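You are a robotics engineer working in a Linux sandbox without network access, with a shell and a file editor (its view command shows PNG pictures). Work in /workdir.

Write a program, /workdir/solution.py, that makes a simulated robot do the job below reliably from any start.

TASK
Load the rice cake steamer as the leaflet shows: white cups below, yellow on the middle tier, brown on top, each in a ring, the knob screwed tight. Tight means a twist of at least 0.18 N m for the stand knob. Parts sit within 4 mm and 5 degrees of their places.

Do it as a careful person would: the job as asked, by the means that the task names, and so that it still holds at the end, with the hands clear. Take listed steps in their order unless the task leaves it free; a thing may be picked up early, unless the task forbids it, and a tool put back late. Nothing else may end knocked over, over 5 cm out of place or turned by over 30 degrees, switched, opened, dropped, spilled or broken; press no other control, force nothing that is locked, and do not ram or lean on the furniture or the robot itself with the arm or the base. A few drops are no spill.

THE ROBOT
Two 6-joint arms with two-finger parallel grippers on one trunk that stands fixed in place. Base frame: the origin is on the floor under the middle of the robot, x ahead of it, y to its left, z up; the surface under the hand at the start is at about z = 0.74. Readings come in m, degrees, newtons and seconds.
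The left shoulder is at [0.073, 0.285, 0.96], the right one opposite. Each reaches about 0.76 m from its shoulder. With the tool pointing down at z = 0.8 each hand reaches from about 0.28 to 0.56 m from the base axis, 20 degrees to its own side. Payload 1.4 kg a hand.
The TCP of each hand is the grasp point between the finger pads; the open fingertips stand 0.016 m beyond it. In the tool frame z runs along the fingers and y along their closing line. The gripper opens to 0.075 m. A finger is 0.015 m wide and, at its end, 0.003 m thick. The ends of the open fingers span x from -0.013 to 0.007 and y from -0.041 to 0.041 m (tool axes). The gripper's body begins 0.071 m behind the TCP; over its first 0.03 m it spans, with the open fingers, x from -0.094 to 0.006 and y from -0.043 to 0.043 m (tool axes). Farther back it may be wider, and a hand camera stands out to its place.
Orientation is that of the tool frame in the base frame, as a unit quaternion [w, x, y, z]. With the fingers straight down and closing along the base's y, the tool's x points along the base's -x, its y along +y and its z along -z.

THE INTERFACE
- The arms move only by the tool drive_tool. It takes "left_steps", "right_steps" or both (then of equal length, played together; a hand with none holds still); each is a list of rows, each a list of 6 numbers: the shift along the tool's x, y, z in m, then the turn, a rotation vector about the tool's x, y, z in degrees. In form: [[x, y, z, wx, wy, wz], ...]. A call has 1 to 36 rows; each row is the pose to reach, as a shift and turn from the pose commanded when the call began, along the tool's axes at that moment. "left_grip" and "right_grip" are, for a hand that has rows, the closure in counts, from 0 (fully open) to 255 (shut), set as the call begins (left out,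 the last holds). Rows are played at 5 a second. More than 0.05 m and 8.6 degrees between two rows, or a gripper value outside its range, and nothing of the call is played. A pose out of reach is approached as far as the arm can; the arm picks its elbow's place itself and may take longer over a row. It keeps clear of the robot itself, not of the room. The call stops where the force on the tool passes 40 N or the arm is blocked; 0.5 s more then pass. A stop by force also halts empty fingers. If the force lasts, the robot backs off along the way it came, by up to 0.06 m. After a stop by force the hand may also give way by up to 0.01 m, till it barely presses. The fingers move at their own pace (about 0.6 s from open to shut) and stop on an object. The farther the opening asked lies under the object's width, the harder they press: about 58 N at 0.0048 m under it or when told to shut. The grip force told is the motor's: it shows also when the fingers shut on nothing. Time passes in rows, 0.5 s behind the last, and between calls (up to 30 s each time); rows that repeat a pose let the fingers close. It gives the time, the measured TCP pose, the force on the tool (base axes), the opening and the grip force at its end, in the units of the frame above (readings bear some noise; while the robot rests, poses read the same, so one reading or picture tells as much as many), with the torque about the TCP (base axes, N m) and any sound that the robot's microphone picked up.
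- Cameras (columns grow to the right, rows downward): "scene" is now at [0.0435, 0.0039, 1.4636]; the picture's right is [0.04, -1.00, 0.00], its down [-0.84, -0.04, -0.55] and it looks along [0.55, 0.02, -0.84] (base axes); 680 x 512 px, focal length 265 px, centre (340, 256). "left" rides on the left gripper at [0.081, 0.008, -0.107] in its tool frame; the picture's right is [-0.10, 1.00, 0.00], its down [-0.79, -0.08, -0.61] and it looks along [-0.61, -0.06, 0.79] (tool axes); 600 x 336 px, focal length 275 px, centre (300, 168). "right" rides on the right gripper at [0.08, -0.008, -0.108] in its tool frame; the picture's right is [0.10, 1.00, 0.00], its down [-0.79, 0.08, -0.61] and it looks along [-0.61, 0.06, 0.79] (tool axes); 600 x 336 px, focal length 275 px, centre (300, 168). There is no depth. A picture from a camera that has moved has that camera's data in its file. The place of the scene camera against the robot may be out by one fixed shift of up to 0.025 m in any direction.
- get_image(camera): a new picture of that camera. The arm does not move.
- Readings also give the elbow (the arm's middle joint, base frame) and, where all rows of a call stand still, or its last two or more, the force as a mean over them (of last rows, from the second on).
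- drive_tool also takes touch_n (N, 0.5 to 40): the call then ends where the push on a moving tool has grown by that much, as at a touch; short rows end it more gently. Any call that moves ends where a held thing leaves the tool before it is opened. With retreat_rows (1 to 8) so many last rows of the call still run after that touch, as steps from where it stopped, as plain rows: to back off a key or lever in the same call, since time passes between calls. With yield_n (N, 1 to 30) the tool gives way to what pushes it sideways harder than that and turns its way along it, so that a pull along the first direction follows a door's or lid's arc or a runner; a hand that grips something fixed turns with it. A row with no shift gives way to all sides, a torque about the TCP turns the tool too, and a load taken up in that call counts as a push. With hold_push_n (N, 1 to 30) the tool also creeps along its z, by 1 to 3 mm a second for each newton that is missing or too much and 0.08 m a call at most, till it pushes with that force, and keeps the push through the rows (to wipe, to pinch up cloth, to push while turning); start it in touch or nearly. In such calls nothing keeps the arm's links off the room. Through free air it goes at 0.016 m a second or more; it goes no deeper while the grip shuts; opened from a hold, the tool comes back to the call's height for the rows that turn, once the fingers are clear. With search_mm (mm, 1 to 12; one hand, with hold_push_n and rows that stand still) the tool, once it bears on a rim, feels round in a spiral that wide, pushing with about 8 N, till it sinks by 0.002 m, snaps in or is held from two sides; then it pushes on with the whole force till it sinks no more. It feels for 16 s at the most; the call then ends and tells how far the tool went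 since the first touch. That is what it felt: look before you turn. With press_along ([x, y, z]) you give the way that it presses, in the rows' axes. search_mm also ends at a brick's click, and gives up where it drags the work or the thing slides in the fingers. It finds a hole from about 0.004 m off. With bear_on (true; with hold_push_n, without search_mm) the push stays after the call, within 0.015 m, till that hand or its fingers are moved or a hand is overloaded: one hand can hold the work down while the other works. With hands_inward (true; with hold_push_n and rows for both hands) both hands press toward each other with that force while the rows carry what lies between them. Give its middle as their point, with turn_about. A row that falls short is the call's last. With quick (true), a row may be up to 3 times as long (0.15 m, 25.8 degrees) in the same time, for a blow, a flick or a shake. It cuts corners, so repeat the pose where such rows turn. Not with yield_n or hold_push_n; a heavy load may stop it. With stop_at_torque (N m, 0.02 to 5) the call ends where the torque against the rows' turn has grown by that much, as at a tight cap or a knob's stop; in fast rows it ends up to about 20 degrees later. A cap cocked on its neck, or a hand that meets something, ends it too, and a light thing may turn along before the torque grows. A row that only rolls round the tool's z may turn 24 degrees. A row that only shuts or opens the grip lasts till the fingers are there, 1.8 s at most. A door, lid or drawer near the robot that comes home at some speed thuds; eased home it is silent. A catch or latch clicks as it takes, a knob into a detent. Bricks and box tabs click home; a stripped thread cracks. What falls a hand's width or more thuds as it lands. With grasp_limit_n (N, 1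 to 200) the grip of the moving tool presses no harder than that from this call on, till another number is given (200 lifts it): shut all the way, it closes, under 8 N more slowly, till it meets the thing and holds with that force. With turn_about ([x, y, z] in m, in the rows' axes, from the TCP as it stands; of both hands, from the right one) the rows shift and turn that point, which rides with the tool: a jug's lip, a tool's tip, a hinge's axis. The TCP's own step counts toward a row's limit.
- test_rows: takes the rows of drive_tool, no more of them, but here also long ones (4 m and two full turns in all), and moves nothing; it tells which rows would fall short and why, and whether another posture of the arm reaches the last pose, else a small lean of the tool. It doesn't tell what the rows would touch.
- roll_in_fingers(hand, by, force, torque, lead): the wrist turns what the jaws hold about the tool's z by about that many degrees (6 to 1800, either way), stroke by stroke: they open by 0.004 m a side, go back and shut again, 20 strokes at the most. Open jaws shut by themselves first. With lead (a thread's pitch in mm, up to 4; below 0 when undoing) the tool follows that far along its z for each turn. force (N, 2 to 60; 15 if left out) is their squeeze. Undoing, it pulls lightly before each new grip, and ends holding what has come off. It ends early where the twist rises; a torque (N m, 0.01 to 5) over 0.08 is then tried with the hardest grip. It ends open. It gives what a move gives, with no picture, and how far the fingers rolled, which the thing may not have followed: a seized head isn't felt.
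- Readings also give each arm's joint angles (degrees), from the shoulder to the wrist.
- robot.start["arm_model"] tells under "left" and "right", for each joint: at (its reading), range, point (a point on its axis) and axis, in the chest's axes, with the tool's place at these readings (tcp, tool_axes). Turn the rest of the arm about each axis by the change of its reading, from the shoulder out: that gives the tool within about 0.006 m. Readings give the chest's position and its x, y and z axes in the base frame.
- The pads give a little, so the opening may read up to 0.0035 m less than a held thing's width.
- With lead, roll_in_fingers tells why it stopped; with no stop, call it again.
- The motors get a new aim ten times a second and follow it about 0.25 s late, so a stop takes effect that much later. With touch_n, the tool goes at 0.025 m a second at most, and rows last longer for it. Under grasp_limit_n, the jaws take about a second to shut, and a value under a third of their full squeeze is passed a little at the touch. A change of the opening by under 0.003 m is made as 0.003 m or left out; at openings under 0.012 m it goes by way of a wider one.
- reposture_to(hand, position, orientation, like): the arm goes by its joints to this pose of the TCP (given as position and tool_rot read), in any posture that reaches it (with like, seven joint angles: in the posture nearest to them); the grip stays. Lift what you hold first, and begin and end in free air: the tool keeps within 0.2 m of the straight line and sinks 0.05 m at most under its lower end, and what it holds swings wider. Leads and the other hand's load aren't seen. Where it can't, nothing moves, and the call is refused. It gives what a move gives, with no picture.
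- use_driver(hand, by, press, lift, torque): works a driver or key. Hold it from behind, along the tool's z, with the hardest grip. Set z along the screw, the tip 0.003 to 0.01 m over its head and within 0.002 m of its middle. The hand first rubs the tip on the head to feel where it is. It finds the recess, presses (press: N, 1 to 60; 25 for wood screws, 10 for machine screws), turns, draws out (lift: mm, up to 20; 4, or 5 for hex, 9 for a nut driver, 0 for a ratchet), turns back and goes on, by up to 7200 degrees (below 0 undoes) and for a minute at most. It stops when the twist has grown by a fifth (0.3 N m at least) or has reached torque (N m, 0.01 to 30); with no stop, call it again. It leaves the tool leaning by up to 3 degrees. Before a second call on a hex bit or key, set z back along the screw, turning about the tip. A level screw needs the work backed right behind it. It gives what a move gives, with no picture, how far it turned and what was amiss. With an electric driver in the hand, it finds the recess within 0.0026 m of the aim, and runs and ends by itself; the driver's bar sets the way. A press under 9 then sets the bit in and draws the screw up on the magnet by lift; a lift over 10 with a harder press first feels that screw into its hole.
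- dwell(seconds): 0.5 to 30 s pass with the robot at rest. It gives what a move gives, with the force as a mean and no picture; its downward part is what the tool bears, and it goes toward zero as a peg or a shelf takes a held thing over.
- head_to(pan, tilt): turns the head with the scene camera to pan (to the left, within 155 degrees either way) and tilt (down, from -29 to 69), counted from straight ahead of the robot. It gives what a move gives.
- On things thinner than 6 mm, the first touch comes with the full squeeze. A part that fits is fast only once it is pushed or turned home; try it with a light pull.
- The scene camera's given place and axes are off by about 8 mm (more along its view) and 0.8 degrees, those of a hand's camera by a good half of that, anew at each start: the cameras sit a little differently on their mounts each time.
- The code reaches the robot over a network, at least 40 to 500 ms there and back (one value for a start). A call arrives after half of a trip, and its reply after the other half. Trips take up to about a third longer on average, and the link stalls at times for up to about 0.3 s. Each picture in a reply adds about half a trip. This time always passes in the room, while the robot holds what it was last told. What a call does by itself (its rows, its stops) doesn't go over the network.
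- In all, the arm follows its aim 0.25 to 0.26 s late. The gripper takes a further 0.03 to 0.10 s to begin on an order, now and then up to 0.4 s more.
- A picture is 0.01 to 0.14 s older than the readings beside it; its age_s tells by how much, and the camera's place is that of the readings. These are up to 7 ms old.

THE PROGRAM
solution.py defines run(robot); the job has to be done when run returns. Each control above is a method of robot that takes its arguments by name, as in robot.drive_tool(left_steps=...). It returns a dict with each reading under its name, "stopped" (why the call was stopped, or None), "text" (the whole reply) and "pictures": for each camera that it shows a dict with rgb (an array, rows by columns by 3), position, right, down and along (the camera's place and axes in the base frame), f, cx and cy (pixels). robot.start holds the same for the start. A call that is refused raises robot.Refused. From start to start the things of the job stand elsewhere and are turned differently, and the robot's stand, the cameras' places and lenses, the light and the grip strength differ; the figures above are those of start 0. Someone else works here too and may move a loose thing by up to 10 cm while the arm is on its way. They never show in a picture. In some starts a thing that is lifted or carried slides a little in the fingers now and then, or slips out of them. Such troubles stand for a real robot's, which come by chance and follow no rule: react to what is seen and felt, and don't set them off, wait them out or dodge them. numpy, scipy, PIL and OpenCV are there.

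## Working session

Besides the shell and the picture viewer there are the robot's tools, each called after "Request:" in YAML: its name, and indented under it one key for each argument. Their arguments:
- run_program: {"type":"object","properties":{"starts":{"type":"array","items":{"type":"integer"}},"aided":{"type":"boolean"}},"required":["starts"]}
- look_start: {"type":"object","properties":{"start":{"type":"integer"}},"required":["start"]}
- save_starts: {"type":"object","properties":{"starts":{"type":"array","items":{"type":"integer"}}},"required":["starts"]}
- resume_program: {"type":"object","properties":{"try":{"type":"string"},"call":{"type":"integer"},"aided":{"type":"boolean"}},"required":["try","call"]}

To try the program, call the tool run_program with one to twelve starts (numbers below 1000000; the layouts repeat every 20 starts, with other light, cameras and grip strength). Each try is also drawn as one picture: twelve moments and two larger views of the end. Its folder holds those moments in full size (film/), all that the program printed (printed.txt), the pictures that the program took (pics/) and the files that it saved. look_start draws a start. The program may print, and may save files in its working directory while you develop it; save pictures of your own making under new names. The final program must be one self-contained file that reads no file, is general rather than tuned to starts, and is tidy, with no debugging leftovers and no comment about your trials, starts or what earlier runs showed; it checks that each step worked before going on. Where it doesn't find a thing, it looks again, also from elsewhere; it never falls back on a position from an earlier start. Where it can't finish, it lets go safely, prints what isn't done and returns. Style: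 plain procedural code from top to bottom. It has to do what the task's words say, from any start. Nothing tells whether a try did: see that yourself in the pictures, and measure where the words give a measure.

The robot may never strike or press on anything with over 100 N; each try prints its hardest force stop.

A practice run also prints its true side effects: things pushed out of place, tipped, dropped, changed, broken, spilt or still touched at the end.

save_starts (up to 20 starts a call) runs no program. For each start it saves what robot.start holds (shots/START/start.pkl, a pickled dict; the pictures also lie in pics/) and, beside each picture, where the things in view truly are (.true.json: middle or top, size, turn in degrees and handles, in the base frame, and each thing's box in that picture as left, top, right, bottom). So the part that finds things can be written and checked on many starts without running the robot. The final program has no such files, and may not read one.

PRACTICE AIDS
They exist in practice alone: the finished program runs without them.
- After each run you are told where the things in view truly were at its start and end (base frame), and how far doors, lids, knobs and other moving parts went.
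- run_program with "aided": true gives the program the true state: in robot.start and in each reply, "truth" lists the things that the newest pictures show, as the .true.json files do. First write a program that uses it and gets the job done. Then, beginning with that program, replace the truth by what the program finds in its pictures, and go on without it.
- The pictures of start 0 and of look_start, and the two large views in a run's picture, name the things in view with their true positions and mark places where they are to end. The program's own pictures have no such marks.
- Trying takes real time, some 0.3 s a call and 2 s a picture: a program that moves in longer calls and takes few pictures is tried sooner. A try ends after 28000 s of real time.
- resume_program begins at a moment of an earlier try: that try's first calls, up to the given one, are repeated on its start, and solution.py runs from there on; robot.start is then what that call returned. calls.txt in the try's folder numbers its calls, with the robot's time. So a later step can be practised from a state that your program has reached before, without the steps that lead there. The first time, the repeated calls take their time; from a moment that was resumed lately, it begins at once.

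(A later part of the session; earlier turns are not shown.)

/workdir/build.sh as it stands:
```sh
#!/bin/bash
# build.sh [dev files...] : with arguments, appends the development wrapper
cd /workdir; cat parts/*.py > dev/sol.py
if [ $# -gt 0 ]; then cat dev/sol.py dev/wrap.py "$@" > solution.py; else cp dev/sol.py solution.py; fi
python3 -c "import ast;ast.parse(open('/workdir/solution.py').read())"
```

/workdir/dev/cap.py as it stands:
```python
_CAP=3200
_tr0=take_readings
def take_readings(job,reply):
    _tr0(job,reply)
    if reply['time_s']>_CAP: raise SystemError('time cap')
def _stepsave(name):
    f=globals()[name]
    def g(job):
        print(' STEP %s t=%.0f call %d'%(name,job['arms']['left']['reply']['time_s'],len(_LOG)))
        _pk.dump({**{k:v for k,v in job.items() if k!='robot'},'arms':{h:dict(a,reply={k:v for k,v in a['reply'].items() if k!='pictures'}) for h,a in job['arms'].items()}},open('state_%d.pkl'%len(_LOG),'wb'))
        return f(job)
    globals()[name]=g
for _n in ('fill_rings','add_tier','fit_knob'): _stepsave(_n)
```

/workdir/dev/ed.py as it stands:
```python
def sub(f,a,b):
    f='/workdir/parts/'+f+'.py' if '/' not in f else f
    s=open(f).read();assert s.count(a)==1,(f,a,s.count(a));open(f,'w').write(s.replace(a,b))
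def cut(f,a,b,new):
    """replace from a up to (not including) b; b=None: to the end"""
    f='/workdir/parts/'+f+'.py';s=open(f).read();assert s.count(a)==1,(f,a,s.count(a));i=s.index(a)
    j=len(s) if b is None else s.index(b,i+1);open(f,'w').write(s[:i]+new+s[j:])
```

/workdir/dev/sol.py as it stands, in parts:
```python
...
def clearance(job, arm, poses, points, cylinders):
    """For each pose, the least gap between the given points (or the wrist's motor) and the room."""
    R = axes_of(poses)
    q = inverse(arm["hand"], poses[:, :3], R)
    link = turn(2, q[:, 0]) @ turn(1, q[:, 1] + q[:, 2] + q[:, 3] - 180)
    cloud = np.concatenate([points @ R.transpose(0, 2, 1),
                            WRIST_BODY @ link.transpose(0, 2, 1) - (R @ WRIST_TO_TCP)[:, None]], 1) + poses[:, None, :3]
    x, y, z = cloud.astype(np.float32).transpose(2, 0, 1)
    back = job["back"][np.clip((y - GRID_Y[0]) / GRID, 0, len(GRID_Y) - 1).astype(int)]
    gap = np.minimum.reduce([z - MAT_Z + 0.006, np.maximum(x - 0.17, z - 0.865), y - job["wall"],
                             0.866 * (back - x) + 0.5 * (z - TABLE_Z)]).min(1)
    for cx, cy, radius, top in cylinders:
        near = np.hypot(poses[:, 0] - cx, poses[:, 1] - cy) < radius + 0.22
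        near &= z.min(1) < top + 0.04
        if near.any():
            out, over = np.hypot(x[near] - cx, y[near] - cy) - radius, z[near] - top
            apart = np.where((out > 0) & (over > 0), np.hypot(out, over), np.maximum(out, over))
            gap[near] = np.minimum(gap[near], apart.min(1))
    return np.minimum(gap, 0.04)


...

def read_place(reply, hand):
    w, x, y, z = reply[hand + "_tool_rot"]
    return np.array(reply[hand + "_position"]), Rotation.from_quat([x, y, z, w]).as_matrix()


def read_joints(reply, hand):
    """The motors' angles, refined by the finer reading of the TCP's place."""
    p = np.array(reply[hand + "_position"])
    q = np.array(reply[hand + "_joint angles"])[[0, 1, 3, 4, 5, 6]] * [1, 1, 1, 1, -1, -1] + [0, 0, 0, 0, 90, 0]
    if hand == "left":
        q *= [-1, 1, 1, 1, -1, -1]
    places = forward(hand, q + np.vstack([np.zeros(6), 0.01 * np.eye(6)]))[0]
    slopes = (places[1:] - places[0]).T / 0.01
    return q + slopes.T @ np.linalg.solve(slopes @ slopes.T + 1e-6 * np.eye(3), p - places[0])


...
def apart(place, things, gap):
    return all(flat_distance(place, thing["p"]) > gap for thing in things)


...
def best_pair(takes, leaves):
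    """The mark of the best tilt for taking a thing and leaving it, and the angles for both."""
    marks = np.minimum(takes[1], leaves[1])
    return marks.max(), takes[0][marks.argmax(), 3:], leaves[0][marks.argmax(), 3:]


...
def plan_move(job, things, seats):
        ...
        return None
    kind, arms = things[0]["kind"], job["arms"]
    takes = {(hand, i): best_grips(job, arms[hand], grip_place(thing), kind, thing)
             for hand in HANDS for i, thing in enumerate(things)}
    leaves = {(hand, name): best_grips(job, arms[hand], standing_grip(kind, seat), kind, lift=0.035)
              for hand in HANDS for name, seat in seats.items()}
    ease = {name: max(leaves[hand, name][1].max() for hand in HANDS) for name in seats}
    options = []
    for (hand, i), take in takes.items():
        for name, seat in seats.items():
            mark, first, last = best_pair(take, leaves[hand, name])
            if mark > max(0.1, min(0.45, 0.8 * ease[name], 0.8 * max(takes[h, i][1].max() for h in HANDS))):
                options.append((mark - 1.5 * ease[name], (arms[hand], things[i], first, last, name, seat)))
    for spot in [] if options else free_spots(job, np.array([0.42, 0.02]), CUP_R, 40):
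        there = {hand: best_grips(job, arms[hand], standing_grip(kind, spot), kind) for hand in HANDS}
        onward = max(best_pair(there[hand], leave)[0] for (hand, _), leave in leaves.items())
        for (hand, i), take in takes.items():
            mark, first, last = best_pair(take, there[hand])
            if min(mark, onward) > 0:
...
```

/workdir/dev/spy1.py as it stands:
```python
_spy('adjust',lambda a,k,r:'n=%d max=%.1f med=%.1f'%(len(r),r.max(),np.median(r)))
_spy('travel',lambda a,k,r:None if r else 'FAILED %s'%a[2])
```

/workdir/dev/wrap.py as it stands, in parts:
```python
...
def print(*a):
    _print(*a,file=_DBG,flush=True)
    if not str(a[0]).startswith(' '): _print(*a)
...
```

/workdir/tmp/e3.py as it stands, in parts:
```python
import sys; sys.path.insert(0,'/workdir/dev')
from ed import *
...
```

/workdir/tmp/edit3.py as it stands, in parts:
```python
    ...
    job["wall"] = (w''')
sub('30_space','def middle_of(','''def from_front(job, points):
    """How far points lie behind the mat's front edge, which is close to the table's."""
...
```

```bash
cd /workdir; cat > tmp/p.py <<'EOF'
import sys
sys.path.insert(0,'/workdir/dev')
from ed import *
cut('40_move','def read_place','def read_joints','')
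sub('30_space','''            apart = np.where((out > 0) & (over > 0), np.hypot(out, over), np.maximum(out, over))
            gap[near] = np.minimum(gap[near], apart.min(1))''','''            gaps = np.where((out > 0) & (over > 0), np.hypot(out, over), np.maximum(out, over))
            gap[near] = np.minimum(gap[near], gaps.min(1))''')
EOF
python3 tmp/p.py; grep -ln read_place dev/*.py; ./build.sh dev/spy1.py dev/spy2.py dev/cap.py; cat > tmp/chk.py <<'EOF'
import ast,builtins,collections,sys
src=open('/workdir/dev/sol.py').read()
t=ast.parse(src)
G=set(dir(builtins))
for n in t.body:
    if isinstance(n,ast.FunctionDef): G.add(n.name)
    elif isinstance(n,(ast.Import,ast.ImportFrom)): G|={a.asname or a.name for a in n.names}
    elif isinstance(n,ast.Assign):
        for tg in n.targets: G|={x.id for x in ast.walk(tg) if isinstance(x,ast.Name)}
loads=collections.Counter(n.id for n in ast.walk(t) if isinstance(n,ast.Name) and isinstance(n.ctx,ast.Load))
for g in G-set(dir(builtins)):
    if not loads[g]: print('unused',g)
for f in t.body:
    if isinstance(f,ast.FunctionDef):
        S={n.id for n in ast.walk(f) if isinstance(n,ast.Name) and isinstance(n.ctx,ast.Store)}|{a.arg for a in ast.walk(f) if isinstance(a,ast.arg)}|{n.name for n in ast.walk(f) if isinstance(n,(ast.FunctionDef,ast.ExceptHandler)) and n is not f}
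        L={n.id for n in ast.walk(f) if isinstance(n,ast.Name) and isinstance(n.ctx,ast.Load)}
        for x in L-S-G: print(f.name,'undefined',x)
        for x in S&G: print(f.name,'shadows',x)
        for x in S-L-{'_'}: print(f.name,'unused local',x)
print('lines',src.count('\n'),'max',max(map(len,src.split('\n'))))
EOF
python3 tmp/chk.py
```

```text
dev/sol.py
dev/t13.py
dev/t31.py
dev/t33.py
dev/t55.py
dev/t56.py
dev/t68.py
dev/t70.py
dev/t75.py
dev/t9.py
unused run
forward shadows swing
inverse shadows swing
reset_aim unused local None
plan_move shadows take
lines 2213 max 120
```

```bash
cd /workdir; cat > tmp/p.py <<'EOF'
import sys
sys.path.insert(0,'/workdir/dev')
from ed import *
import re
f='/workdir/parts/10_kin.py';s=open(f).read();s=re.sub(r'\bswing\b','slew',s);open(f,'w').write(s)
sub('60_plan','''    for (hand, i), take in takes.items():
        for name, seat in seats.items():
            mark, first, last = best_pair(take, leaves[hand, name])''','''    for (hand, i), grips in takes.items():
        for name, seat in seats.items():
            mark, first, last = best_pair(grips, leaves[hand, name])''')
sub('60_plan','''        for (hand, i), take in takes.items():
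            mark, first, last = best_pair(take, there[hand])''','''        for (hand, i), grips in takes.items():
            mark, first, last = best_pair(grips, there[hand])''')
EOF
python3 tmp/p.py; cat dev/u2.py | head -30; cat dev/t70.py; git -C /workdir status 2>/dev/null | head -1; ./build.sh dev/spy1.py dev/spy2.py dev/cap.py; python3 tmp/chk.py
```

```text
import sys,pickle,glob,json,cv2,numpy as np
sys.path.insert(0,'/workdir/dev')
from mont import mont
from sol import *
np.set_printoptions(precision=4,suppress=True,linewidth=170)
def load(run):
    f=sorted(glob.glob(f'/workdir/runs/{run}*/log.pkl'))[0]
    return pickle.load(open(f,'rb'))
def entry_view(L,i):
    """calibrated view and job state of log entry i (0-based)"""
    n,k,r,st=L['log'][i];job=pickle.loads(st);job.setdefault("front",(1,GRID_X[(L["mat"]>0).any(1).argmax()]));job.setdefault("failures",[]);job['mat']=L['mat'];cam=k['camera']
    v=make_view(r['pictures'][cam])
    if cam=='scene':
        return dict(v,p=v['p']+job['head_error'][:3],R=from_rotvec(job['head_error'][3:])@v['R']),job
    arm=job['arms'][cam];arm['errors']=np.r_[arm['errors'],np.zeros(13)][:13];v['q']=arm['q'];p,R=true_place(arm)
    return dict(v,p=p+R@arm['mount'][0],R=R@arm['mount'][1]),job
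def bgr(v): return np.clip(v['rgb'],0,255).astype(np.uint8)[...,::-1].copy()
def images(L,cam=None): return [i for i,e in enumerate(L['log']) if e[0]=='get_image' and (cam is None or e[1]['camera']==cam or (cam=='hand' and e[1]['camera']!='scene'))]
from u2 import *
import os
for d in sorted(glob.glob('/workdir/runs/'+sys.argv[1]+'*')):
    if not os.path.exists(d+'/log.pkl'): continue
    txt=''.join(open(d+'/'+f).read() for f in ('debug.txt','printed.txt') if os.path.exists(d+'/'+f))
    if 'held thing left' not in txt: continue
    L=load(os.path.basename(d));log=L['log']
    for i,(n,k,r,st) in enumerate(log):
        if r.get('stopped') and 'held thing left' in r['stopped']:
            h='left' if 'left_steps' in k else 'right'
            g=max(j for j in range(i) if 'grasp_limit_n' in log[j][1])
            p0,R0=read_place(log[i-1][2],h);p1,R1=read_place(r,h)
            def near(T,p): 
                T=[t for t in T if 'cup' in t['name'] or 'knob' in t['name'] or 'tier' in t['name']]
                return min(T,key=lambda t:np.linalg.norm(t['centre']-p))
            if 'truth' not in r: print(d,i,'no truth');continue
            b=near(log[i-1][2]['truth'],p0)
            old={tuple(t['centre']) for t in log[i-1][2]['truth']}
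            aft=[[(t['centre'],t['tilt']) for t in log[j][2]['truth'] if t['name']==b['name'] and min(np.linalg.norm(np.subtract(t['centre'],o)) for o in old)>0.002] for j in (i,i+1)]
            print(os.path.basename(d),i+1,h,b['name'][:6],'F',log[g][1]['grasp_limit_n'],'grip call',g+1,'t since grip %.1f..%.1f'%(log[i-1][2].get('time_s',0)-log[g][2]['time_s'],r['time_s']-log[g][2]['time_s']),r['stopped'][11:17],'/',len(k[h+'_steps']),'\n    from',pose_of(p0,R0).round(3),'to',pose_of(p1,R1).round(3),'open',log[i-1][2].get(h+'_opening'),r[h+'_opening'],r[h+'_finger_force'],'\n    cup',b['centre'],b['tilt'],'->',aft,[l for l in r['text'].split('\n') if 'heard' in l])
unused run
reset_aim unused local None
lines 2213 max 120
```

```bash
cd /workdir; cat >> dev/u2.py <<'EOF'
def read_place(reply, hand):
    w, x, y, z = reply[hand + "_tool_rot"]
    return np.array(reply[hand + "_position"]), Rotation.from_quat([x, y, z, w]).as_matrix()
EOF
grep -n "slew" parts/10_kin.py; df -h /workdir | tail -1; du -sh runs
```

```text
56:    slew, upper = turn(2, q[..., 0]), turn(1, q[..., 1])
59:    R = slew @ link @ turn(0, q[..., 4]) @ turn(2, q[..., 5]) @ DOWN
60:    return SHOULDER[hand] + (slew @ wrist[..., None])[..., 0] + R @ WRIST_TO_TCP, R
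66:    slew = bearing(wrist)
67:    M = turn(2, -slew) @ R @ DOWN
75:    return np.degrees(np.stack([np.radians(slew), shoulder, elbow, pitch + np.pi - shoulder - elbow,
/dev/vda        252G   12G   70G  15% /
9.7G	runs
```

Request:
run_program:
  starts: [140,141,142,143,144,145,146,147,148,149,150,151]
  aided: true

```text
start 140: the program ran to its end; ended at 1445 s after 681 calls; force stops 0; side effects: none; picture: runs/043_start140/film.png
truly, at the start (base frame, m): steamer stand middle [0.515, -0.005, 0.829], turned -89.0 degrees; white batter cup middle [0.414, -0.318, 0.764], turned -163.0 degrees; white batter cup middle [0.489, -0.157, 0.764], turned 21.0 degrees; white batter cup middle [0.594, -0.228, 0.764], turned 91.0 degrees; white batter cup middle [0.596, -0.308, 0.764], turned 91.0 degrees; steamer tier middle [0.566, 0.197, 0.771], turned -69.0 degrees; yellow batter cup middle [0.598, -0.416, 0.764], turned -60.0 degrees; yellow batter cup middle [0.514, -0.414, 0.764], turned 53.0 degrees; yellow batter cup middle [0.517, -0.234, 0.764], turned 30.0 degrees; yellow batter cup middle [0.501, -0.31, 0.764], turned 91.0 degrees; steamer tier middle [0.42, 0.411, 0.771], turned -5.0 degrees; brown batter cup middle [0.365, -0.409, 0.764], turned 99.0 degrees; brown batter cup middle [0.37, 0.029, 0.764], turned 85.0 degrees; brown batter cup middle [0.593, -0.148, 0.764], turned 91.0 degrees; brown batter cup middle [0.37, -0.235, 0.764], turned -164.0 degrees; stand knob middle [0.351, -0.075, 0.762], turned 66.0 degrees
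truly, at the end (base frame, m): steamer stand middle [0.514, -0.005, 0.829], turned -90.0 degrees; white batter cup middle [0.549, -0.042, 0.785], turned 173.0 degrees; white batter cup middle [0.476, -0.041, 0.785], turned 41.0 degrees; white batter cup middle [0.478, 0.032, 0.785], turned -21.0 degrees; steamer tier middle [0.513, -0.005, 0.873], turned -89.0 degrees; yellow batter cup middle [0.475, 0.032, 0.827], turned 59.0 degrees; yellow batter cup middle [0.549, -0.041, 0.827], turned -146.0 degrees; yellow batter cup middle [0.475, -0.041, 0.827], turned 125.0 degrees; steamer tier middle [0.513, -0.005, 0.831], turned 0.0 degrees; brown batter cup middle [0.477, -0.041, 0.869], turned 150.0 degrees; brown batter cup middle [0.475, 0.033, 0.869], turned 85.0 degrees; brown batter cup middle [0.549, 0.034, 0.869], turned 117.0 degrees; brown batter cup middle [0.55, -0.04, 0.869], turned -139.0 degrees; stand knob middle [0.514, -0.005, 0.906], turned 55.0 degrees
The steamer is loaded and its knob is tight.

start 141: the program ran to its end; ended at 1423 s after 681 calls; force stops 0; side effects: none; picture: runs/043_start141/film.png
truly, at the start (base frame, m): steamer stand middle [0.534, 0.192, 0.829], turned -2.0 degrees; white batter cup middle [0.34, -0.09, 0.764], turned 8.0 degrees; white batter cup middle [0.365, 0.046, 0.764], turned 32.0 degrees; white batter cup middle [0.604, -0.035, 0.764], turned 171.0 degrees; white batter cup middle [0.642, -0.144, 0.764], turned 18.0 degrees; steamer tier middle [0.559, 0.404, 0.771], turned -69.0 degrees; yellow batter cup middle [0.427, -0.208, 0.764], turned -5.0 degrees; yellow batter cup middle [0.496, -0.183, 0.764], turned 91.0 degrees; yellow batter cup middle [0.509, -0.033, 0.764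], turned 171.0 degrees; yellow batter cup middle [0.495, -0.103, 0.764], turned 91.0 degrees; steamer tier middle [0.406, 0.535, 0.771], turned -49.0 degrees; brown batter cup middle [0.342, -0.184, 0.764], turned 18.0 degrees; brown batter cup middle [0.363, 0.167, 0.764], turned 152.0 degrees; brown batter cup middle [0.561, 0.059, 0.764], turned -44.0 degrees; brown batter cup middle [0.398, -0.025, 0.764], turned 91.0 degrees; stand knob middle [0.375, 0.311, 0.762], turned 157.0 degrees
truly, at the end (base frame, m): steamer stand middle [0.534, 0.193, 0.829], turned -1.0 degrees; white batter cup middle [0.495, 0.156, 0.785], turned 142.0 degrees; steamer tier middle [0.534, 0.193, 0.831], turned -91.0 degrees; yellow batter cup middle [0.495, 0.157, 0.827], turned 146.0 degrees; steamer tier middle [0.534, 0.193, 0.873], turned -91.0 degrees; brown batter cup middle [0.57, 0.229, 0.869], turned 85.0 degrees; brown batter cup middle [0.495, 0.157, 0.869], turned 173.0 degrees; brown batter cup middle [0.497, 0.232, 0.869], turned -59.0 degrees; brown batter cup middle [0.569, 0.156, 0.869], turned 89.0 degrees; stand knob middle [0.534, 0.193, 0.906], turned 114.0 degrees
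The steamer is loaded and its knob is tight.

start 142: the program ran to its end; ended at 1386 s after 634 calls; force stops 0; side effects: none; picture: runs/043_start142/film.png
truly, at the start (base frame, m): steamer stand middle [0.365, 0.053, 0.829], turned -90.0 degrees; white batter cup middle [0.232, -0.249, 0.764], turned -62.0 degrees; white batter cup middle [0.224, 0.08, 0.764], turned -98.0 degrees; white batter cup middle [0.44, -0.172, 0.764], turned 90.0 degrees; white batter cup middle [0.446, -0.275, 0.764], turned -169.0 degrees; steamer tier middle [0.42, 0.253, 0.771], turned -70.0 degrees; yellow batter cup middle [0.472, -0.363, 0.764], turned -91.0 degrees; yellow batter cup middle [0.345, -0.332, 0.764], turned 90.0 degrees; yellow batter cup middle [0.344, -0.404, 0.754], turned 22.0 degrees; yellow batter cup middle [0.348, -0.228, 0.764], turned 132.0 degrees; steamer tier middle [0.27, 0.388, 0.771], turned -50.0 degrees; brown batter cup middle [0.213, -0.367, 0.764], turned -13.0 degrees; brown batter cup middle [0.316, -0.118, 0.764], turned 178.0 degrees; brown batter cup middle [0.47, -0.093, 0.764], turned 175.0 degrees; brown batter cup middle [0.21, -0.167, 0.764], turned -144.0 degrees; stand knob middle [0.236, 0.182, 0.762], turned -102.0 degrees
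truly, at the end (base frame, m): steamer stand middle [0.365, 0.053, 0.829], turned -90.0 degrees; white batter cup middle [0.4, 0.017, 0.785], turned -176.0 degrees; steamer tier middle [0.364, 0.054, 0.873], turned -90.0 degrees; steamer tier middle [0.364, 0.053, 0.831], turned 180.0 degrees; brown batter cup middle [0.399, 0.017, 0.869], turned -97.0 degrees; brown batter cup middle [0.401, 0.09, 0.869], turned -126.0 degrees; brown batter cup middle [0.326, 0.016, 0.869], turned -163.0 degrees; brown batter cup middle [0.328, 0.089, 0.869], turned 5.0 degrees; stand knob middle [0.365, 0.053, 0.906], turned -81.0 degrees; green napkin middle [0.538, -0.513, 0.763], its own corners [[0.553, -0.517, 0.741], [0.571, -0.41, 0.741], [0.506, -0.445, 0.754], [0.521, -0.633, 0.741]], 23% lying open
The steamer is loaded and its knob is tight.

start 143: the program ran to its end; ended at 1819 s after 828 calls; force stops 0; side effects: none; picture: runs/043_start143/film.png
truly, at the start (base frame, m): steamer stand middle [0.515, 0.053, 0.829], turned -90.0 degrees; white batter cup middle [0.4, -0.252, 0.764], turned 90.0 degrees; white batter cup middle [0.374, -0.036, 0.764], turned -165.0 degrees; white batter cup middle [0.59, -0.172, 0.764], turned 90.0 degrees; white batter cup middle [0.59, -0.252, 0.764], turned 90.0 degrees; steamer tier middle [0.57, 0.253, 0.771], turned -70.0 degrees; yellow batter cup middle [0.565, -0.342, 0.764], turned -155.0 degrees; yellow batter cup middle [0.49, -0.316, 0.764], turned -174.0 degrees; yellow batter cup middle [0.495, -0.172, 0.764], turned 90.0 degrees; yellow batter cup middle [0.482, -0.246, 0.764], turned -65.0 degrees; steamer tier middle [0.432, 0.486, 0.771], turned 22.0 degrees; brown batter cup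 middle [0.405, -0.36, 0.764], turned 78.0 degrees; brown batter cup middle [0.495, -0.092, 0.764], turned 90.0 degrees; brown batter cup middle [0.588, -0.08, 0.764], turned -99.0 degrees; brown batter cup middle [0.385, -0.177, 0.764], turned -26.0 degrees; stand knob middle [0.335, 0.23, 0.762], turned -168.0 degrees
truly, at the end (base frame, m): steamer stand middle [0.51, 0.054, 0.829], turned -91.0 degrees; white batter cup middle [0.547, 0.017, 0.785], turned -142.0 degrees; white batter cup middle [0.472, 0.019, 0.785], turned 122.0 degrees; steamer tier middle [0.51, 0.054, 0.873], turned -91.0 degrees; yellow batter cup middle [0.472, 0.017, 0.827], turned -113.0 degrees; yellow batter cup middle [0.545, 0.018, 0.827], turned -51.0 degrees; steamer tier middle [0.51, 0.054, 0.831], turned 179.0 degrees; brown batter cup middle [0.471, 0.019, 0.869], turned 121.0 degrees; brown batter cup middle [0.473, 0.092, 0.869], turned 60.0 degrees; brown batter cup middle [0.546, 0.091, 0.869], turned -56.0 degrees; brown batter cup middle [0.545, 0.018, 0.869], turned -1.0 degrees; stand knob middle [0.51, 0.054, 0.906], turned 146.0 degrees
The steamer is loaded and its knob is tight.

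start 144: the program ran to its end; ended at 1167 s after 575 calls; force stops 0; side effects: none; picture: runs/043_start144/film.png
truly, at the start (base frame, m): steamer stand middle [0.369, 0.057, 0.829], turned -89.0 degrees; white batter cup middle [0.254, -0.238, 0.764], turned -167.0 degrees; white batter cup middle [0.216, -0.126, 0.764], turned -122.0 degrees; white batter cup middle [0.447, -0.167, 0.764], turned 91.0 degrees; white batter cup middle [0.479, -0.252, 0.764], turned 161.0 degrees; steamer tier middle [0.421, 0.257, 0.771], turned -69.0 degrees; yellow batter cup middle [0.493, -0.331, 0.764], turned 165.0 degrees; yellow batter cup middle [0.355, -0.329, 0.764], turned 91.0 degrees; yellow batter cup middle [0.352, -0.169, 0.764], turned 91.0 degrees; yellow batter cup middle [0.353, -0.249, 0.764], turned 91.0 degrees; steamer tier middle [0.269, 0.39, 0.771], turned -49.0 degrees; brown batter cup middle [0.202, -0.358, 0.764], turned -75.0 degrees; brown batter cup middle [0.214, -0.015, 0.764], turned -129.0 degrees; brown batter cup middle [0.486, -0.079, 0.764], turned -134.0 degrees; brown batter cup middle [0.366, -0.416, 0.754], turned 44.0 degrees; stand knob middle [0.277, 0.172, 0.762], turned 102.0 degrees
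truly, at the end (base frame, m): steamer stand middle [0.369, 0.057, 0.829], turned -90.0 degrees; white batter cup middle [0.405, 0.021, 0.785], turned 136.0 degrees; steamer tier middle [0.368, 0.058, 0.831], turned 91.0 degrees; yellow batter cup middle [0.404, 0.022, 0.827], turned 166.0 degrees; steamer tier middle [0.368, 0.058, 0.873], turned -180.0 degrees; brown batter cup middle [0.331, 0.095, 0.869], turned 99.0 degrees; brown batter cup middle [0.404, 0.022, 0.869], turned -171.0 degrees; brown batter cup middle [0.404, 0.095, 0.869], turned -113.0 degrees; brown batter cup middle [0.33, 0.021, 0.869], turned 115.0 degrees; stand knob middle [0.369, 0.057, 0.906], turned -34.0 degrees; green napkin middle [0.538, -0.514, 0.763], its own corners [[0.553, -0.517, 0.741], [0.571, -0.41, 0.741], [0.506, -0.445, 0.754], [0.521, -0.633, 0.741]], 23% lying open
The steamer is loaded and its knob is tight.

start 145: the program ran to its end; ended at 1915 s after 860 calls; force stops 0; side effects: none; picture: runs/043_start145/film.png
truly, at the start (base frame, m): steamer stand middle [0.451, 0.15, 0.829], turned -91.0 degrees; white batter cup middle [0.332, -0.154, 0.764], turned 89.0 degrees; white batter cup middle [0.404, 0.013, 0.764], turned -102.0 degrees; white batter cup middle [0.523, -0.076, 0.764], turned 89.0 degrees; white batter cup middle [0.509, -0.151, 0.764], turned 149.0 degrees; steamer tier middle [0.508, 0.349, 0.771], turned -71.0 degrees; yellow batter cup middle [0.491, -0.253, 0.764], turned -10.0 degrees; yellow batter cup middle [0.57, -0.265, 0.764], turned -154.0 degrees; yellow batter cup middle [0.428, -0.075, 0.764], turned 89.0 degrees; yellow batter cup middle [0.427, -0.155, 0.764], turned 89.0 degrees; steamer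 tier middle [0.36, 0.486, 0.771], turned -51.0 degrees; brown batter cup middle [0.364, -0.223, 0.764], turned 90.0 degrees; brown batter cup middle [0.295, 0.106, 0.764], turned -83.0 degrees; brown batter cup middle [0.611, -0.145, 0.76], turned -145.0 degrees; brown batter cup middle [0.299, -0.067, 0.764], turned -127.0 degrees; stand knob middle [0.292, 0.226, 0.762], turned 94.0 degrees
truly, at the end (base frame, m): steamer stand middle [0.451, 0.15, 0.829], turned -91.0 degrees; white batter cup middle [0.413, 0.114, 0.785], turned 158.0 degrees; steamer tier middle [0.45, 0.15, 0.831], turned 84.0 degrees; yellow batter cup middle [0.409, 0.117, 0.827], turned 117.0 degrees; steamer tier middle [0.451, 0.15, 0.873], turned -97.0 degrees; brown batter cup middle [0.482, 0.108, 0.869], turned 125.0 degrees; brown batter cup middle [0.41, 0.12, 0.869], turned -116.0 degrees; brown batter cup middle [0.491, 0.183, 0.869], turned 122.0 degrees; brown batter cup middle [0.418, 0.191, 0.869], turned -154.0 degrees; stand knob middle [0.451, 0.15, 0.906], turned 93.0 degrees
The steamer is loaded and its knob is tight.

start 146: the program ran to its end; ended at 1595 s after 786 calls; force stops 0; side effects: none; picture: runs/043_start146/film.png
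truly, at the start (base frame, m): steamer stand middle [0.558, 0.196, 0.829], turned -89.0 degrees; white batter cup middle [0.365, -0.102, 0.764], turned -8.0 degrees; white batter cup middle [0.342, 0.149, 0.764], turned 39.0 degrees; white batter cup middle [0.576, -0.017, 0.764], turned 90.0 degrees; white batter cup middle [0.576, -0.097, 0.764], turned 90.0 degrees; steamer tier middle [0.555, 0.408, 0.771], turned -70.0 degrees; yellow batter cup middle [0.629, -0.19, 0.764], turned -142.0 degrees; yellow batter cup middle [0.463, -0.201, 0.764], turned 177.0 degrees; yellow batter cup middle [0.454, -0.271, 0.754], turned 82.0 degrees; yellow batter cup middle [0.501, -0.132, 0.764], turned 178.0 degrees; steamer tier middle [0.405, 0.542, 0.771], turned -50.0 degrees; brown batter cup middle [0.353, -0.169, 0.764], turned -11.0 degrees; brown batter cup middle [0.43, 0.057, 0.764], turned -156.0 degrees; brown batter cup middle [0.636, 0.047, 0.764], turned 100.0 degrees; brown batter cup middle [0.39, -0.034, 0.764], turned -168.0 degrees; stand knob middle [0.336, 0.216, 0.762], turned 36.0 degrees
truly, at the end (base frame, m): steamer stand middle [0.558, 0.196, 0.829], turned -90.0 degrees; white batter cup middle [0.521, 0.16, 0.785], turned 68.0 degrees; steamer tier middle [0.557, 0.196, 0.831], turned -90.0 degrees; yellow batter cup middle [0.518, 0.16, 0.827], turned -32.0 degrees; steamer tier middle [0.557, 0.196, 0.873], turned -89.0 degrees; brown batter cup middle [0.594, 0.161, 0.869], turned 3.0 degrees; brown batter cup middle [0.52, 0.159, 0.869], turned -110.0 degrees; brown batter cup middle [0.518, 0.233, 0.869], turned 97.0 degrees; brown batter cup middle [0.592, 0.235, 0.869], turned -106.0 degrees; stand knob middle [0.558, 0.196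, 0.906], turned 12.0 degrees
The steamer is loaded and its knob is tight.

start 147: the program ran to its end; ended at 1470 s after 693 calls; force stops 0; side effects: none; picture: runs/043_start147/film.png
truly, at the start (base frame, m): steamer stand middle [0.418, 0.157, 0.829], turned -90.0 degrees; white batter cup middle [0.302, -0.147, 0.764], turned 90.0 degrees; white batter cup middle [0.256, 0.081, 0.764], turned -1.0 degrees; white batter cup middle [0.492, -0.068, 0.764], turned 90.0 degrees; white batter cup middle [0.492, -0.148, 0.764], turned 90.0 degrees; steamer tier middle [0.474, 0.357, 0.771], turned -70.0 degrees; yellow batter cup middle [0.473, -0.236, 0.764], turned -161.0 degrees; yellow batter cup middle [0.396, -0.228, 0.764], turned 90.0 degrees; yellow batter cup middle [0.397, -0.068, 0.764], turned 90.0 degrees; yellow batter cup middle [0.397, -0.148, 0.764], turned 90.0 degrees; steamer tier middle [0.324, 0.493, 0.771], turned -50.0 degrees; brown batter cup middle [0.276, -0.219, 0.764], turned -139.0 degrees; brown batter cup middle [0.255, 0.162, 0.764], turned 141.0 degrees; brown batter cup middle [0.492, 0.012, 0.764], turned 90.0 degrees; brown batter cup middle [0.283, -0.075, 0.764], turned -5.0 degrees; stand knob middle [0.257, 0.332, 0.762], turned -180.0 degrees
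truly, at the end (base frame, m): steamer stand middle [0.417, 0.157, 0.829], turned -90.0 degrees; steamer tier middle [0.417, 0.157, 0.831], turned 91.0 degrees; yellow batter cup middle [0.381, 0.119, 0.827], turned -117.0 degrees; steamer tier middle [0.418, 0.158, 0.873], turned -93.0 degrees; brown batter cup middle [0.452, 0.12, 0.869], turned -111.0 degrees; brown batter cup middle [0.383, 0.197, 0.869], turned 168.0 degrees; brown batter cup middle [0.456, 0.193, 0.869], turned 101.0 degrees; brown batter cup middle [0.38, 0.124, 0.869], turned -34.0 degrees; stand knob middle [0.417, 0.157, 0.906], turned 56.0 degrees; green napkin middle [0.588, -0.414, 0.763], its own corners [[0.603, -0.417, 0.741], [0.621, -0.31, 0.741], [0.556, -0.345, 0.754], [0.571, -0.533, 0.741]], 23% lying open
The steamer is loaded and its knob is tight.

start 148: the program ran to its end; ended at 1338 s after 659 calls; force stops 0; side effects: none; picture: runs/043_start148/film.png
truly, at the start (base frame, m): steamer stand middle [0.415, 0.053, 0.829], turned -90.0 degrees; white batter cup middle [0.249, -0.264, 0.764], turned 155.0 degrees; white batter cup middle [0.269, 0.084, 0.764], turned -131.0 degrees; white batter cup middle [0.49, -0.172, 0.764], turned 90.0 degrees; white batter cup middle [0.49, -0.252, 0.764], turned 90.0 degrees; steamer tier middle [0.47, 0.253, 0.771], turned -70.0 degrees; yellow batter cup middle [0.49, -0.332, 0.764], turned 90.0 degrees; yellow batter cup middle [0.371, -0.347, 0.764], turned -22.0 degrees; yellow batter cup middle [0.395, -0.172, 0.764], turned 90.0 degrees; yellow batter cup middle [0.326, -0.259, 0.764], turned 87.0 degrees; steamer tier middle [0.32, 0.388, 0.771], turned -50.0 degrees; brown batter cup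 middle [0.299, -0.358, 0.764], turned -6.0 degrees; brown batter cup middle [0.398, -0.104, 0.764], turned -84.0 degrees; brown batter cup middle [0.58, -0.289, 0.759], turned -39.0 degrees; brown batter cup middle [0.3, -0.172, 0.764], turned 90.0 degrees; stand knob middle [0.267, 0.009, 0.762], turned 44.0 degrees
truly, at the end (base frame, m): steamer stand middle [0.415, 0.053, 0.829], turned -90.0 degrees; white batter cup middle [0.378, 0.018, 0.785], turned 158.0 degrees; white batter cup middle [0.452, 0.016, 0.785], turned 63.0 degrees; steamer tier middle [0.415, 0.053, 0.831], turned 90.0 degrees; yellow batter cup middle [0.451, 0.016, 0.827], turned 63.0 degrees; steamer tier middle [0.415, 0.053, 0.873], turned -89.0 degrees; brown batter cup middle [0.378, 0.016, 0.869], turned 67.0 degrees; brown batter cup middle [0.45, 0.089, 0.869], turned -2.0 degrees; brown batter cup middle [0.378, 0.088, 0.869], turned -38.0 degrees; brown batter cup middle [0.452, 0.017, 0.869], turned 116.0 degrees; stand knob middle [0.415, 0.053, 0.906], turned 42.0 degrees; green napkin middle [0.588, -0.514, 0.763], its own corners [[0.603, -0.517, 0.741], [0.621, -0.41, 0.741], [0.556, -0.445, 0.754], [0.571, -0.633, 0.741]], 23% lying open
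The steamer is loaded and its knob is tight.

start 149: the program ran to its end; ended at 1068 s after 578 calls; force stops 0; side effects: none; picture: runs/043_start149/film.png
truly, at the start (base frame, m): steamer stand middle [0.365, 0.053, 0.829], turned -90.0 degrees; white batter cup middle [0.195, -0.241, 0.764], turned -41.0 degrees; white batter cup middle [0.266, -0.127, 0.764], turned 143.0 degrees; white batter cup middle [0.458, -0.175, 0.764], turned 128.0 degrees; white batter cup middle [0.44, -0.252, 0.764], turned 90.0 degrees; steamer tier middle [0.42, 0.253, 0.771], turned -70.0 degrees; yellow batter cup middle [0.418, -0.336, 0.764], turned 19.0 degrees; yellow batter cup middle [0.345, -0.332, 0.764], turned 90.0 degrees; yellow batter cup middle [0.345, -0.172, 0.764], turned 90.0 degrees; yellow batter cup middle [0.37, -0.263, 0.764], turned 17.0 degrees; steamer tier middle [0.27, 0.388, 0.771], turned -50.0 degrees; brown batter cup middle [0.272, -0.344, 0.764], turned -129.0 degrees; brown batter cup middle [0.376, -0.096, 0.764], turned 157.0 degrees; brown batter cup middle [0.471, -0.078, 0.764], turned 62.0 degrees; brown batter cup middle [0.369, -0.414, 0.754], turned -97.0 degrees; stand knob middle [0.222, 0.066, 0.762], turned 74.0 degrees
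truly, at the end (base frame, m): steamer stand middle [0.365, 0.053, 0.829], turned -90.0 degrees; white batter cup middle [0.4, 0.016, 0.785], turned 79.0 degrees; steamer tier middle [0.365, 0.053, 0.873], turned -87.0 degrees; steamer tier middle [0.365, 0.053, 0.831], turned 93.0 degrees; brown batter cup middle [0.402, 0.019, 0.869], turned -59.0 degrees; brown batter cup middle [0.399, 0.092, 0.869], turned -63.0 degrees; brown batter cup middle [0.329, 0.013, 0.869], turned 82.0 degrees; brown batter cup middle [0.326, 0.087, 0.869], turned 16.0 degrees; stand knob middle [0.365, 0.053, 0.906], turned -15.0 degrees; green napkin middle [0.538, -0.513, 0.763], its own corners [[0.553, -0.517, 0.741], [0.571, -0.41, 0.741], [0.506, -0.445, 0.754], [0.521, -0.633, 0.741]], 23% lying open
The steamer is loaded and its knob is tight.

start 150: the program ran to its end; ended at 1554 s after 803 calls; force stops 0; side effects: none; picture: runs/043_start150/film.png
truly, at the start (base frame, m): steamer stand middle [0.468, 0.062, 0.829], turned -90.0 degrees; white batter cup middle [0.323, -0.234, 0.764], turned -136.0 degrees; white batter cup middle [0.322, -0.046, 0.764], turned -31.0 degrees; white batter cup middle [0.542, -0.163, 0.764], turned 90.0 degrees; white batter cup middle [0.552, -0.25, 0.764], turned -142.0 degrees; steamer tier middle [0.524, 0.262, 0.771], turned -70.0 degrees; yellow batter cup middle [0.541, -0.323, 0.764], turned 90.0 degrees; yellow batter cup middle [0.431, -0.316, 0.764], turned 0.0 degrees; yellow batter cup middle [0.447, -0.162, 0.764], turned 90.0 degrees; yellow batter cup middle [0.466, -0.228, 0.764], turned -16.0 degrees; steamer tier middle [0.375, 0.398, 0.771], turned -50.0 degrees; brown batter cup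 middle [0.351, -0.322, 0.764], turned 90.0 degrees; brown batter cup middle [0.296, -0.145, 0.764], turned 143.0 degrees; brown batter cup middle [0.632, -0.282, 0.759], turned 108.0 degrees; brown batter cup middle [0.435, -0.431, 0.754], turned -5.0 degrees; stand knob middle [0.304, 0.125, 0.762], turned -64.0 degrees
truly, at the end (base frame, m): steamer stand middle [0.468, 0.063, 0.829], turned -90.0 degrees; white batter cup middle [0.503, 0.026, 0.785], turned 134.0 degrees; white batter cup middle [0.43, 0.025, 0.785], turned 115.0 degrees; steamer tier middle [0.467, 0.062, 0.831], turned -91.0 degrees; yellow batter cup middle [0.504, 0.024, 0.827], turned 70.0 degrees; steamer tier middle [0.468, 0.062, 0.873], turned -92.0 degrees; brown batter cup middle [0.505, 0.098, 0.869], turned 136.0 degrees; brown batter cup middle [0.429, 0.025, 0.869], turned 156.0 degrees; brown batter cup middle [0.432, 0.101, 0.869], turned 105.0 degrees; brown batter cup middle [0.502, 0.025, 0.869], turned 132.0 degrees; stand knob middle [0.468, 0.063, 0.906], turned -81.0 degrees
The steamer is loaded and its knob is tight.

start 151: the program ran to its end; ended at 869 s after 488 calls; force stops 0; side effects: none; picture: runs/043_start151/film.png
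truly, at the start (base frame, m): steamer stand middle [0.378, 0.058, 0.829], turned 5.0 degrees; white batter cup middle [0.23, -0.235, 0.764], turned -84.0 degrees; white batter cup middle [0.253, -0.069, 0.764], turned 91.0 degrees; white batter cup middle [0.418, -0.169, 0.764], turned 167.0 degrees; white batter cup middle [0.485, -0.224, 0.764], turned -85.0 degrees; steamer tier middle [0.415, 0.28, 0.771], turned -69.0 degrees; yellow batter cup middle [0.472, -0.296, 0.764], turned 88.0 degrees; yellow batter cup middle [0.354, -0.306, 0.764], turned 91.0 degrees; yellow batter cup middle [0.35, -0.146, 0.764], turned 91.0 degrees; yellow batter cup middle [0.352, -0.226, 0.764], turned 91.0 degrees; steamer tier middle [0.262, 0.412, 0.771], turned -49.0 degrees; brown batter cup middle [0.259, -0.308, 0.764], turned 91.0 degrees; brown batter cup middle [0.216, 0.063, 0.764], turned -149.0 degrees; brown batter cup middle [0.443, -0.064, 0.764], turned 91.0 degrees; brown batter cup middle [0.201, -0.167, 0.764], turned 10.0 degrees; stand knob middle [0.258, 0.205, 0.762], turned -124.0 degrees
truly, at the end (base frame, m): steamer stand middle [0.376, 0.059, 0.829], turned 3.0 degrees; white batter cup middle [0.342, 0.02, 0.785], turned 66.0 degrees; white batter cup middle [0.416, 0.024, 0.785], turned -106.0 degrees; steamer tier middle [0.375, 0.059, 0.873], turned -88.0 degrees; yellow batter cup middle [0.412, 0.023, 0.827], turned 55.0 degrees; steamer tier middle [0.376, 0.059, 0.831], turned -178.0 degrees; brown batter cup middle [0.34, 0.019, 0.869], turned 179.0 degrees; brown batter cup middle [0.216, 0.063, 0.764], turned -149.0 degrees; brown batter cup middle [0.41, 0.096, 0.869], turned 34.0 degrees; brown batter cup middle [0.412, 0.025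, 0.869], turned -67.0 degrees; stand knob middle [0.258, 0.205, 0.762], turned -124.0 degrees; green napkin middle [0.538, -0.463, 0.763], its own corners [[0.553, -0.467, 0.741], [0.571, -0.36, 0.741], [0.506, -0.395, 0.754], [0.521, -0.583, 0.741]], 23% lying open
Not done: the brown cups, the knob
```

```bash
cd /workdir; grep -v 'trim True\|sink\|see_top True\|check_ring True\|see_again  True\|stops so far' runs/043_start151/debug.txt | tail -70 | cut -c1-260; cd dev; python3 t70.py 043; cd ..; grep -c "leant on" runs/043*/debug.txt
```

```text
  [244] fill_rings True (46.9s)
 STEP add_tier t=454 call 244
  [244] plan_tier left [0.262 0.413 0.753] take [-16. -25.] leave [-142.  -25.] (0.1s)
  [258] see_again held True 13.00 [-0.5 -0.5 -0.2] lean 0.7
  [268] see_again held True 13.00 [-0. -0. -0.] lean 2.3
  [268] feel_for_post True (0.3s)
  [277] slide_down True (0.1s)
 STEP fill_rings t=507 call 277
  [277] plan_move right yellow [ 0.35  -0.149  0.778] take [28. 10.] leave [100.  10.] ring 2 (0.4s)
  [293] see_again held True 0.72 [-0.3  0.5 -0.5] lean 0.6
  [301] plan_move right yellow [ 0.352 -0.227  0.778] take [14. 20.] leave [49. 20.] ring 3 (0.2s)
  [314] see_again held True 0.56 [-0.2  0.7 -0.1] lean 2.6
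  [321] plan_move right yellow [ 0.354 -0.308  0.779] take [-1. 20.] leave [49. 20.] ring 1 (0.1s)
  [334] see_again held True 0.57 [ 1.5  2.5 -2.9] lean 0.3
  [342] plan_move right yellow [ 0.471 -0.297  0.778] take [ 0. 10.] leave [-32.  10.] ring 0 (0.1s)
  [355] see_again held True 0.59 [ 1.  -0.1 -2.1] lean 1.2
  [369] check_ring None 0.70 [-1.  -1.1 -1. ] lean 4.9 (0.1s)
  [372] fill_rings True (6.8s)
 STEP add_tier t=667 call 372
  [372] plan_tier left [0.415 0.281 0.753] take [-11.  10.] leave [-30.  10.] (0.1s)
  [385] see_again held True 16.00 [ 0.2 -0.1 -0.1] lean 0.8
  [390] see_again held True 16.00 [-0.  0.  0.] lean 1.9
  [390] feel_for_post True (0.2s)
  [399] slide_down True (0.1s)
 STEP fill_rings t=708 call 399
  [399] righting_grip left [0.337 0.088 0.777] lean 174 -> [-36.   4.  -5.] -0.33 (0.0s)
  [399] righting_grip right [0.337 0.088 0.777] lean 174 -> [144.  -4.   5.] -0.26 (0.0s)
  [399] righting_grip left [0.337 0.088 0.777] lean 174 -> [-36.   4.  -5.] -0.33 (0.0s)
  [399] righting_grip right [0.337 0.088 0.777] lean 174 -> [144.  -4.   5.] -0.26 (0.0s)
  [399] righting_grip left [0.214 0.062 0.778] lean 1 -> [-127.   50.    1.] -0.22 (0.0s)
  [399] righting_grip right [0.214 0.062 0.778] lean 1 -> [126.  49.   0.] -0.31 (0.0s)
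  [399] crosswise_grip left -> [-37.  30.   0.] -0.289 (0.0s)
  [399] crosswise_grip right -> [145.   0.   0.] -0.276 (0.0s)
  [399] plan_move None (0.0s)
  [402] notice fresh [(None, array([0.258, 0.206]))] missing [] (2.4s)
  [402] survey True n=5 missing [] (2.5s)
  [402] plan_move right brown [ 0.256 -0.307  0.778] take [58.  5.] leave [49.  5.] ring 2 (0.2s)
  [412] drive_tool stopped in row 6 (right hand): the held thing left the tool; the commanded pose is now the measured one ['stopped in row 6 (right hand): the held thing left the tool; the commanded pose is now the measured one']
  [412] straight False off [2.6 0.1 1. ] room 27.9 (0.0s)
  [412] take FAILED (0.8s)
  [415] notice fresh [(None, array([0.258, 0.206]))] missing [] (2.5s)
  [415] survey True n=5 missing [] (2.6s)
  [415] plan_move right brown [ 0.26  -0.31   0.778] take [-63.   5.] leave [49.  5.] ring 2 (0.2s)
  [429] see_again held True 0.51 [ 0.   0.8 -1.7] lean 1.6
  [437] plan_move right brown [ 0.44  -0.063  0.778] take [107.  25.] leave [49. 25.] ring 0 (0.2s)
  [450] see_again held True 0.57 [ 0.9  2.1 -2.2] lean 3.3
  [457] plan_move right brown [ 0.2   -0.164  0.778] take [ -1. -30.] leave [-77. -30.] ring 3 (0.2s)
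  [471] see_again held True 0.84 [ 0.   0.1 -0.7] lean 0.4
  [480] check_ring None 0.83 [-1.2  0.7 -0.4] lean 0.9 (0.1s)
  [485] plan_move None (2.2s)
  [485] righting_grip left [0.214 0.062 0.778] lean 0 -> [-126.   50.    0.] -0.23 (0.1s)
  [485] righting_grip right [0.214 0.062 0.778] lean 0 -> [126.  50.   0.] -0.30 (0.0s)
  [485] crosswise_grip left -> [-65. -30.  -0.] -0.014 (0.0s)
  [485] crosswise_grip right -> [-61. -25.  -0.] -0.023 (0.0s)
  [487] notice fresh [(None, array([0.257, 0.205]))] missing [] (2.8s)
  [487] survey True n=2 missing [] (2.9s)
  [487] plan_move None (2.3s)
  [487] righting_grip left [0.214 0.062 0.778] lean 1 -> [ 60. -25.  -0.] -0.20 (0.1s)
  [487] righting_grip right [0.214 0.062 0.778] lean 1 -> [126.  50.   0.] -0.35 (0.0s)
  [487] crosswise_grip left -> [-65. -30.  -0.] -0.013 (0.0s)
  [487] crosswise_grip right -> [-61. -20.  -0.] -0.028 (0.0s)
  [488] notice fresh [(None, array([0.258, 0.206]))] missing [] (2.7s)
  [488] survey True n=2 missing [] (2.7s)
  [488] plan_move None (2.2s)
  [488] righting_grip left [0.214 0.062 0.778] lean 1 -> [ 60. -25.  -0.] -0.21 (0.1s)
  [488] righting_grip right [0.214 0.062 0.778] lean 1 -> [126.  49.   0.] -0.35 (0.0s)
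  [488] crosswise_grip left -> [-65. -30.  -0.] -0.013 (0.0s)
  [488] crosswise_grip right -> [-61. -20.  -0.] -0.029 (0.0s)
  [488] fill_rings False (23.4s)
Not done: the brown cups, the knob
043_start141 369 left steame F 200 grip call 367 t since grip 1.2..3.2 row 7  / 8 
    from [ 0.409  0.528  0.777 27.091 16.476 -1.375] to [ 0.418  0.535  0.834 26.924 19.172 -1.047] open 0.0205 0.004 0.0 
    cup [0.406, 0.536, 0.771] 0 -> [[([0.414, 0.541, 0.771], 0)], [([0.414, 0.541, 0.771], 0)]] []
043_start141 385 left steame F 200 grip call 383 t since grip 1.1..3.1 row 6  / 8 
    from [ 0.416  0.532  0.775 56.533 20.875  1.614] to [ 0.426  0.538  0.83  56.86  23.196  0.438] open 0.0211 0.004 0.0 
    cup [0.415, 0.541, 0.771] 0 -> [[([0.422, 0.546, 0.771], 0)], [([0.422, 0.546, 0.771], 0)]] []
043_start142 214 right yellow F 20 grip call 212 t since grip 1.3..3.6 row 8  / 8 
    from [ 0.344 -0.222  0.781 14.442  8.963 -0.443] to [ 0.345 -0.224  0.826 14.45   8.949 -0.557] open 0.0462 0.0429 0.1 
    cup [0.348, -0.227, 0.764] 0 -> [[([0.358, -0.247, 0.764], 0)], [([0.358, -0.247, 0.764], 0)]] []
043_start145 434 left brown  F 20 grip call 431 t since grip 4.1..6.5 row 7  / 21 
    from [  0.293  -0.068   0.826 -54.172   6.581  -1.532] to [  0.35   -0.007   0.878 -27.139   6.44   -1.751] open 0.0461 0.043 0.0 
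    cup [0.3, -0.065, 0.807] 0 -> [[([0.376, -0.045, 0.771], 79)], [([0.376, -0.045, 0.771], 79)]] []
043_start150 516 right brown  F 20 grip call 514 t since grip 1.0..2.8 row 7  / 8 
    from [  0.431  -0.438   0.777 -19.815  39.238  -0.642] to [  0.434  -0.439   0.826 -19.893  40.115  -0.589] open 0.0462 0.044 0.1 
    cup [0.435, -0.431, 0.754] 0 -> [[([0.434, -0.484, 0.761], 79)], [([0.433, -0.484, 0.761], 79)]] []
043_start151 101 right white  F 20 grip call 98 t since grip 3.1..5.7 row 10 / 15 
    from [ 0.481 -0.228  0.823 18.657  2.318 -0.729] to [ 0.434 -0.01   0.837  8.908  3.991 -1.922] open 0.0458 0.0437 0.2 
    cup [0.484, -0.225, 0.808] 0 -> [[([0.483, -0.104, 0.771], 79)], [([0.482, -0.105, 0.771], 79)]] []
043_start151 412 right brown  F 20 grip call 410 t since grip 1.0..2.8 row 6  / 8 
    from [ 0.257 -0.313  0.772 58.787  2.292  1.734] to [ 0.26  -0.313  0.818 58.948  2.582  1.306] open 0.0449 0.0426 0.1 
    cup [0.259, -0.308, 0.764] 0 -> [[([0.263, -0.311, 0.764], 0)], [([0.263, -0.311, 0.764], 0)]] []
runs/043_start140/debug.txt:0
runs/043_start141/debug.txt:0
runs/043_start142/debug.txt:0
runs/043_start143/debug.txt:0
runs/043_start144/debug.txt:0
runs/043_start145/debug.txt:0
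runs/043_start146/debug.txt:0
runs/043_start147/debug.txt:0
runs/043_start148/debug.txt:0
runs/043_start149/debug.txt:0
runs/043_start150/debug.txt:0
runs/043_start151/debug.txt:0
```

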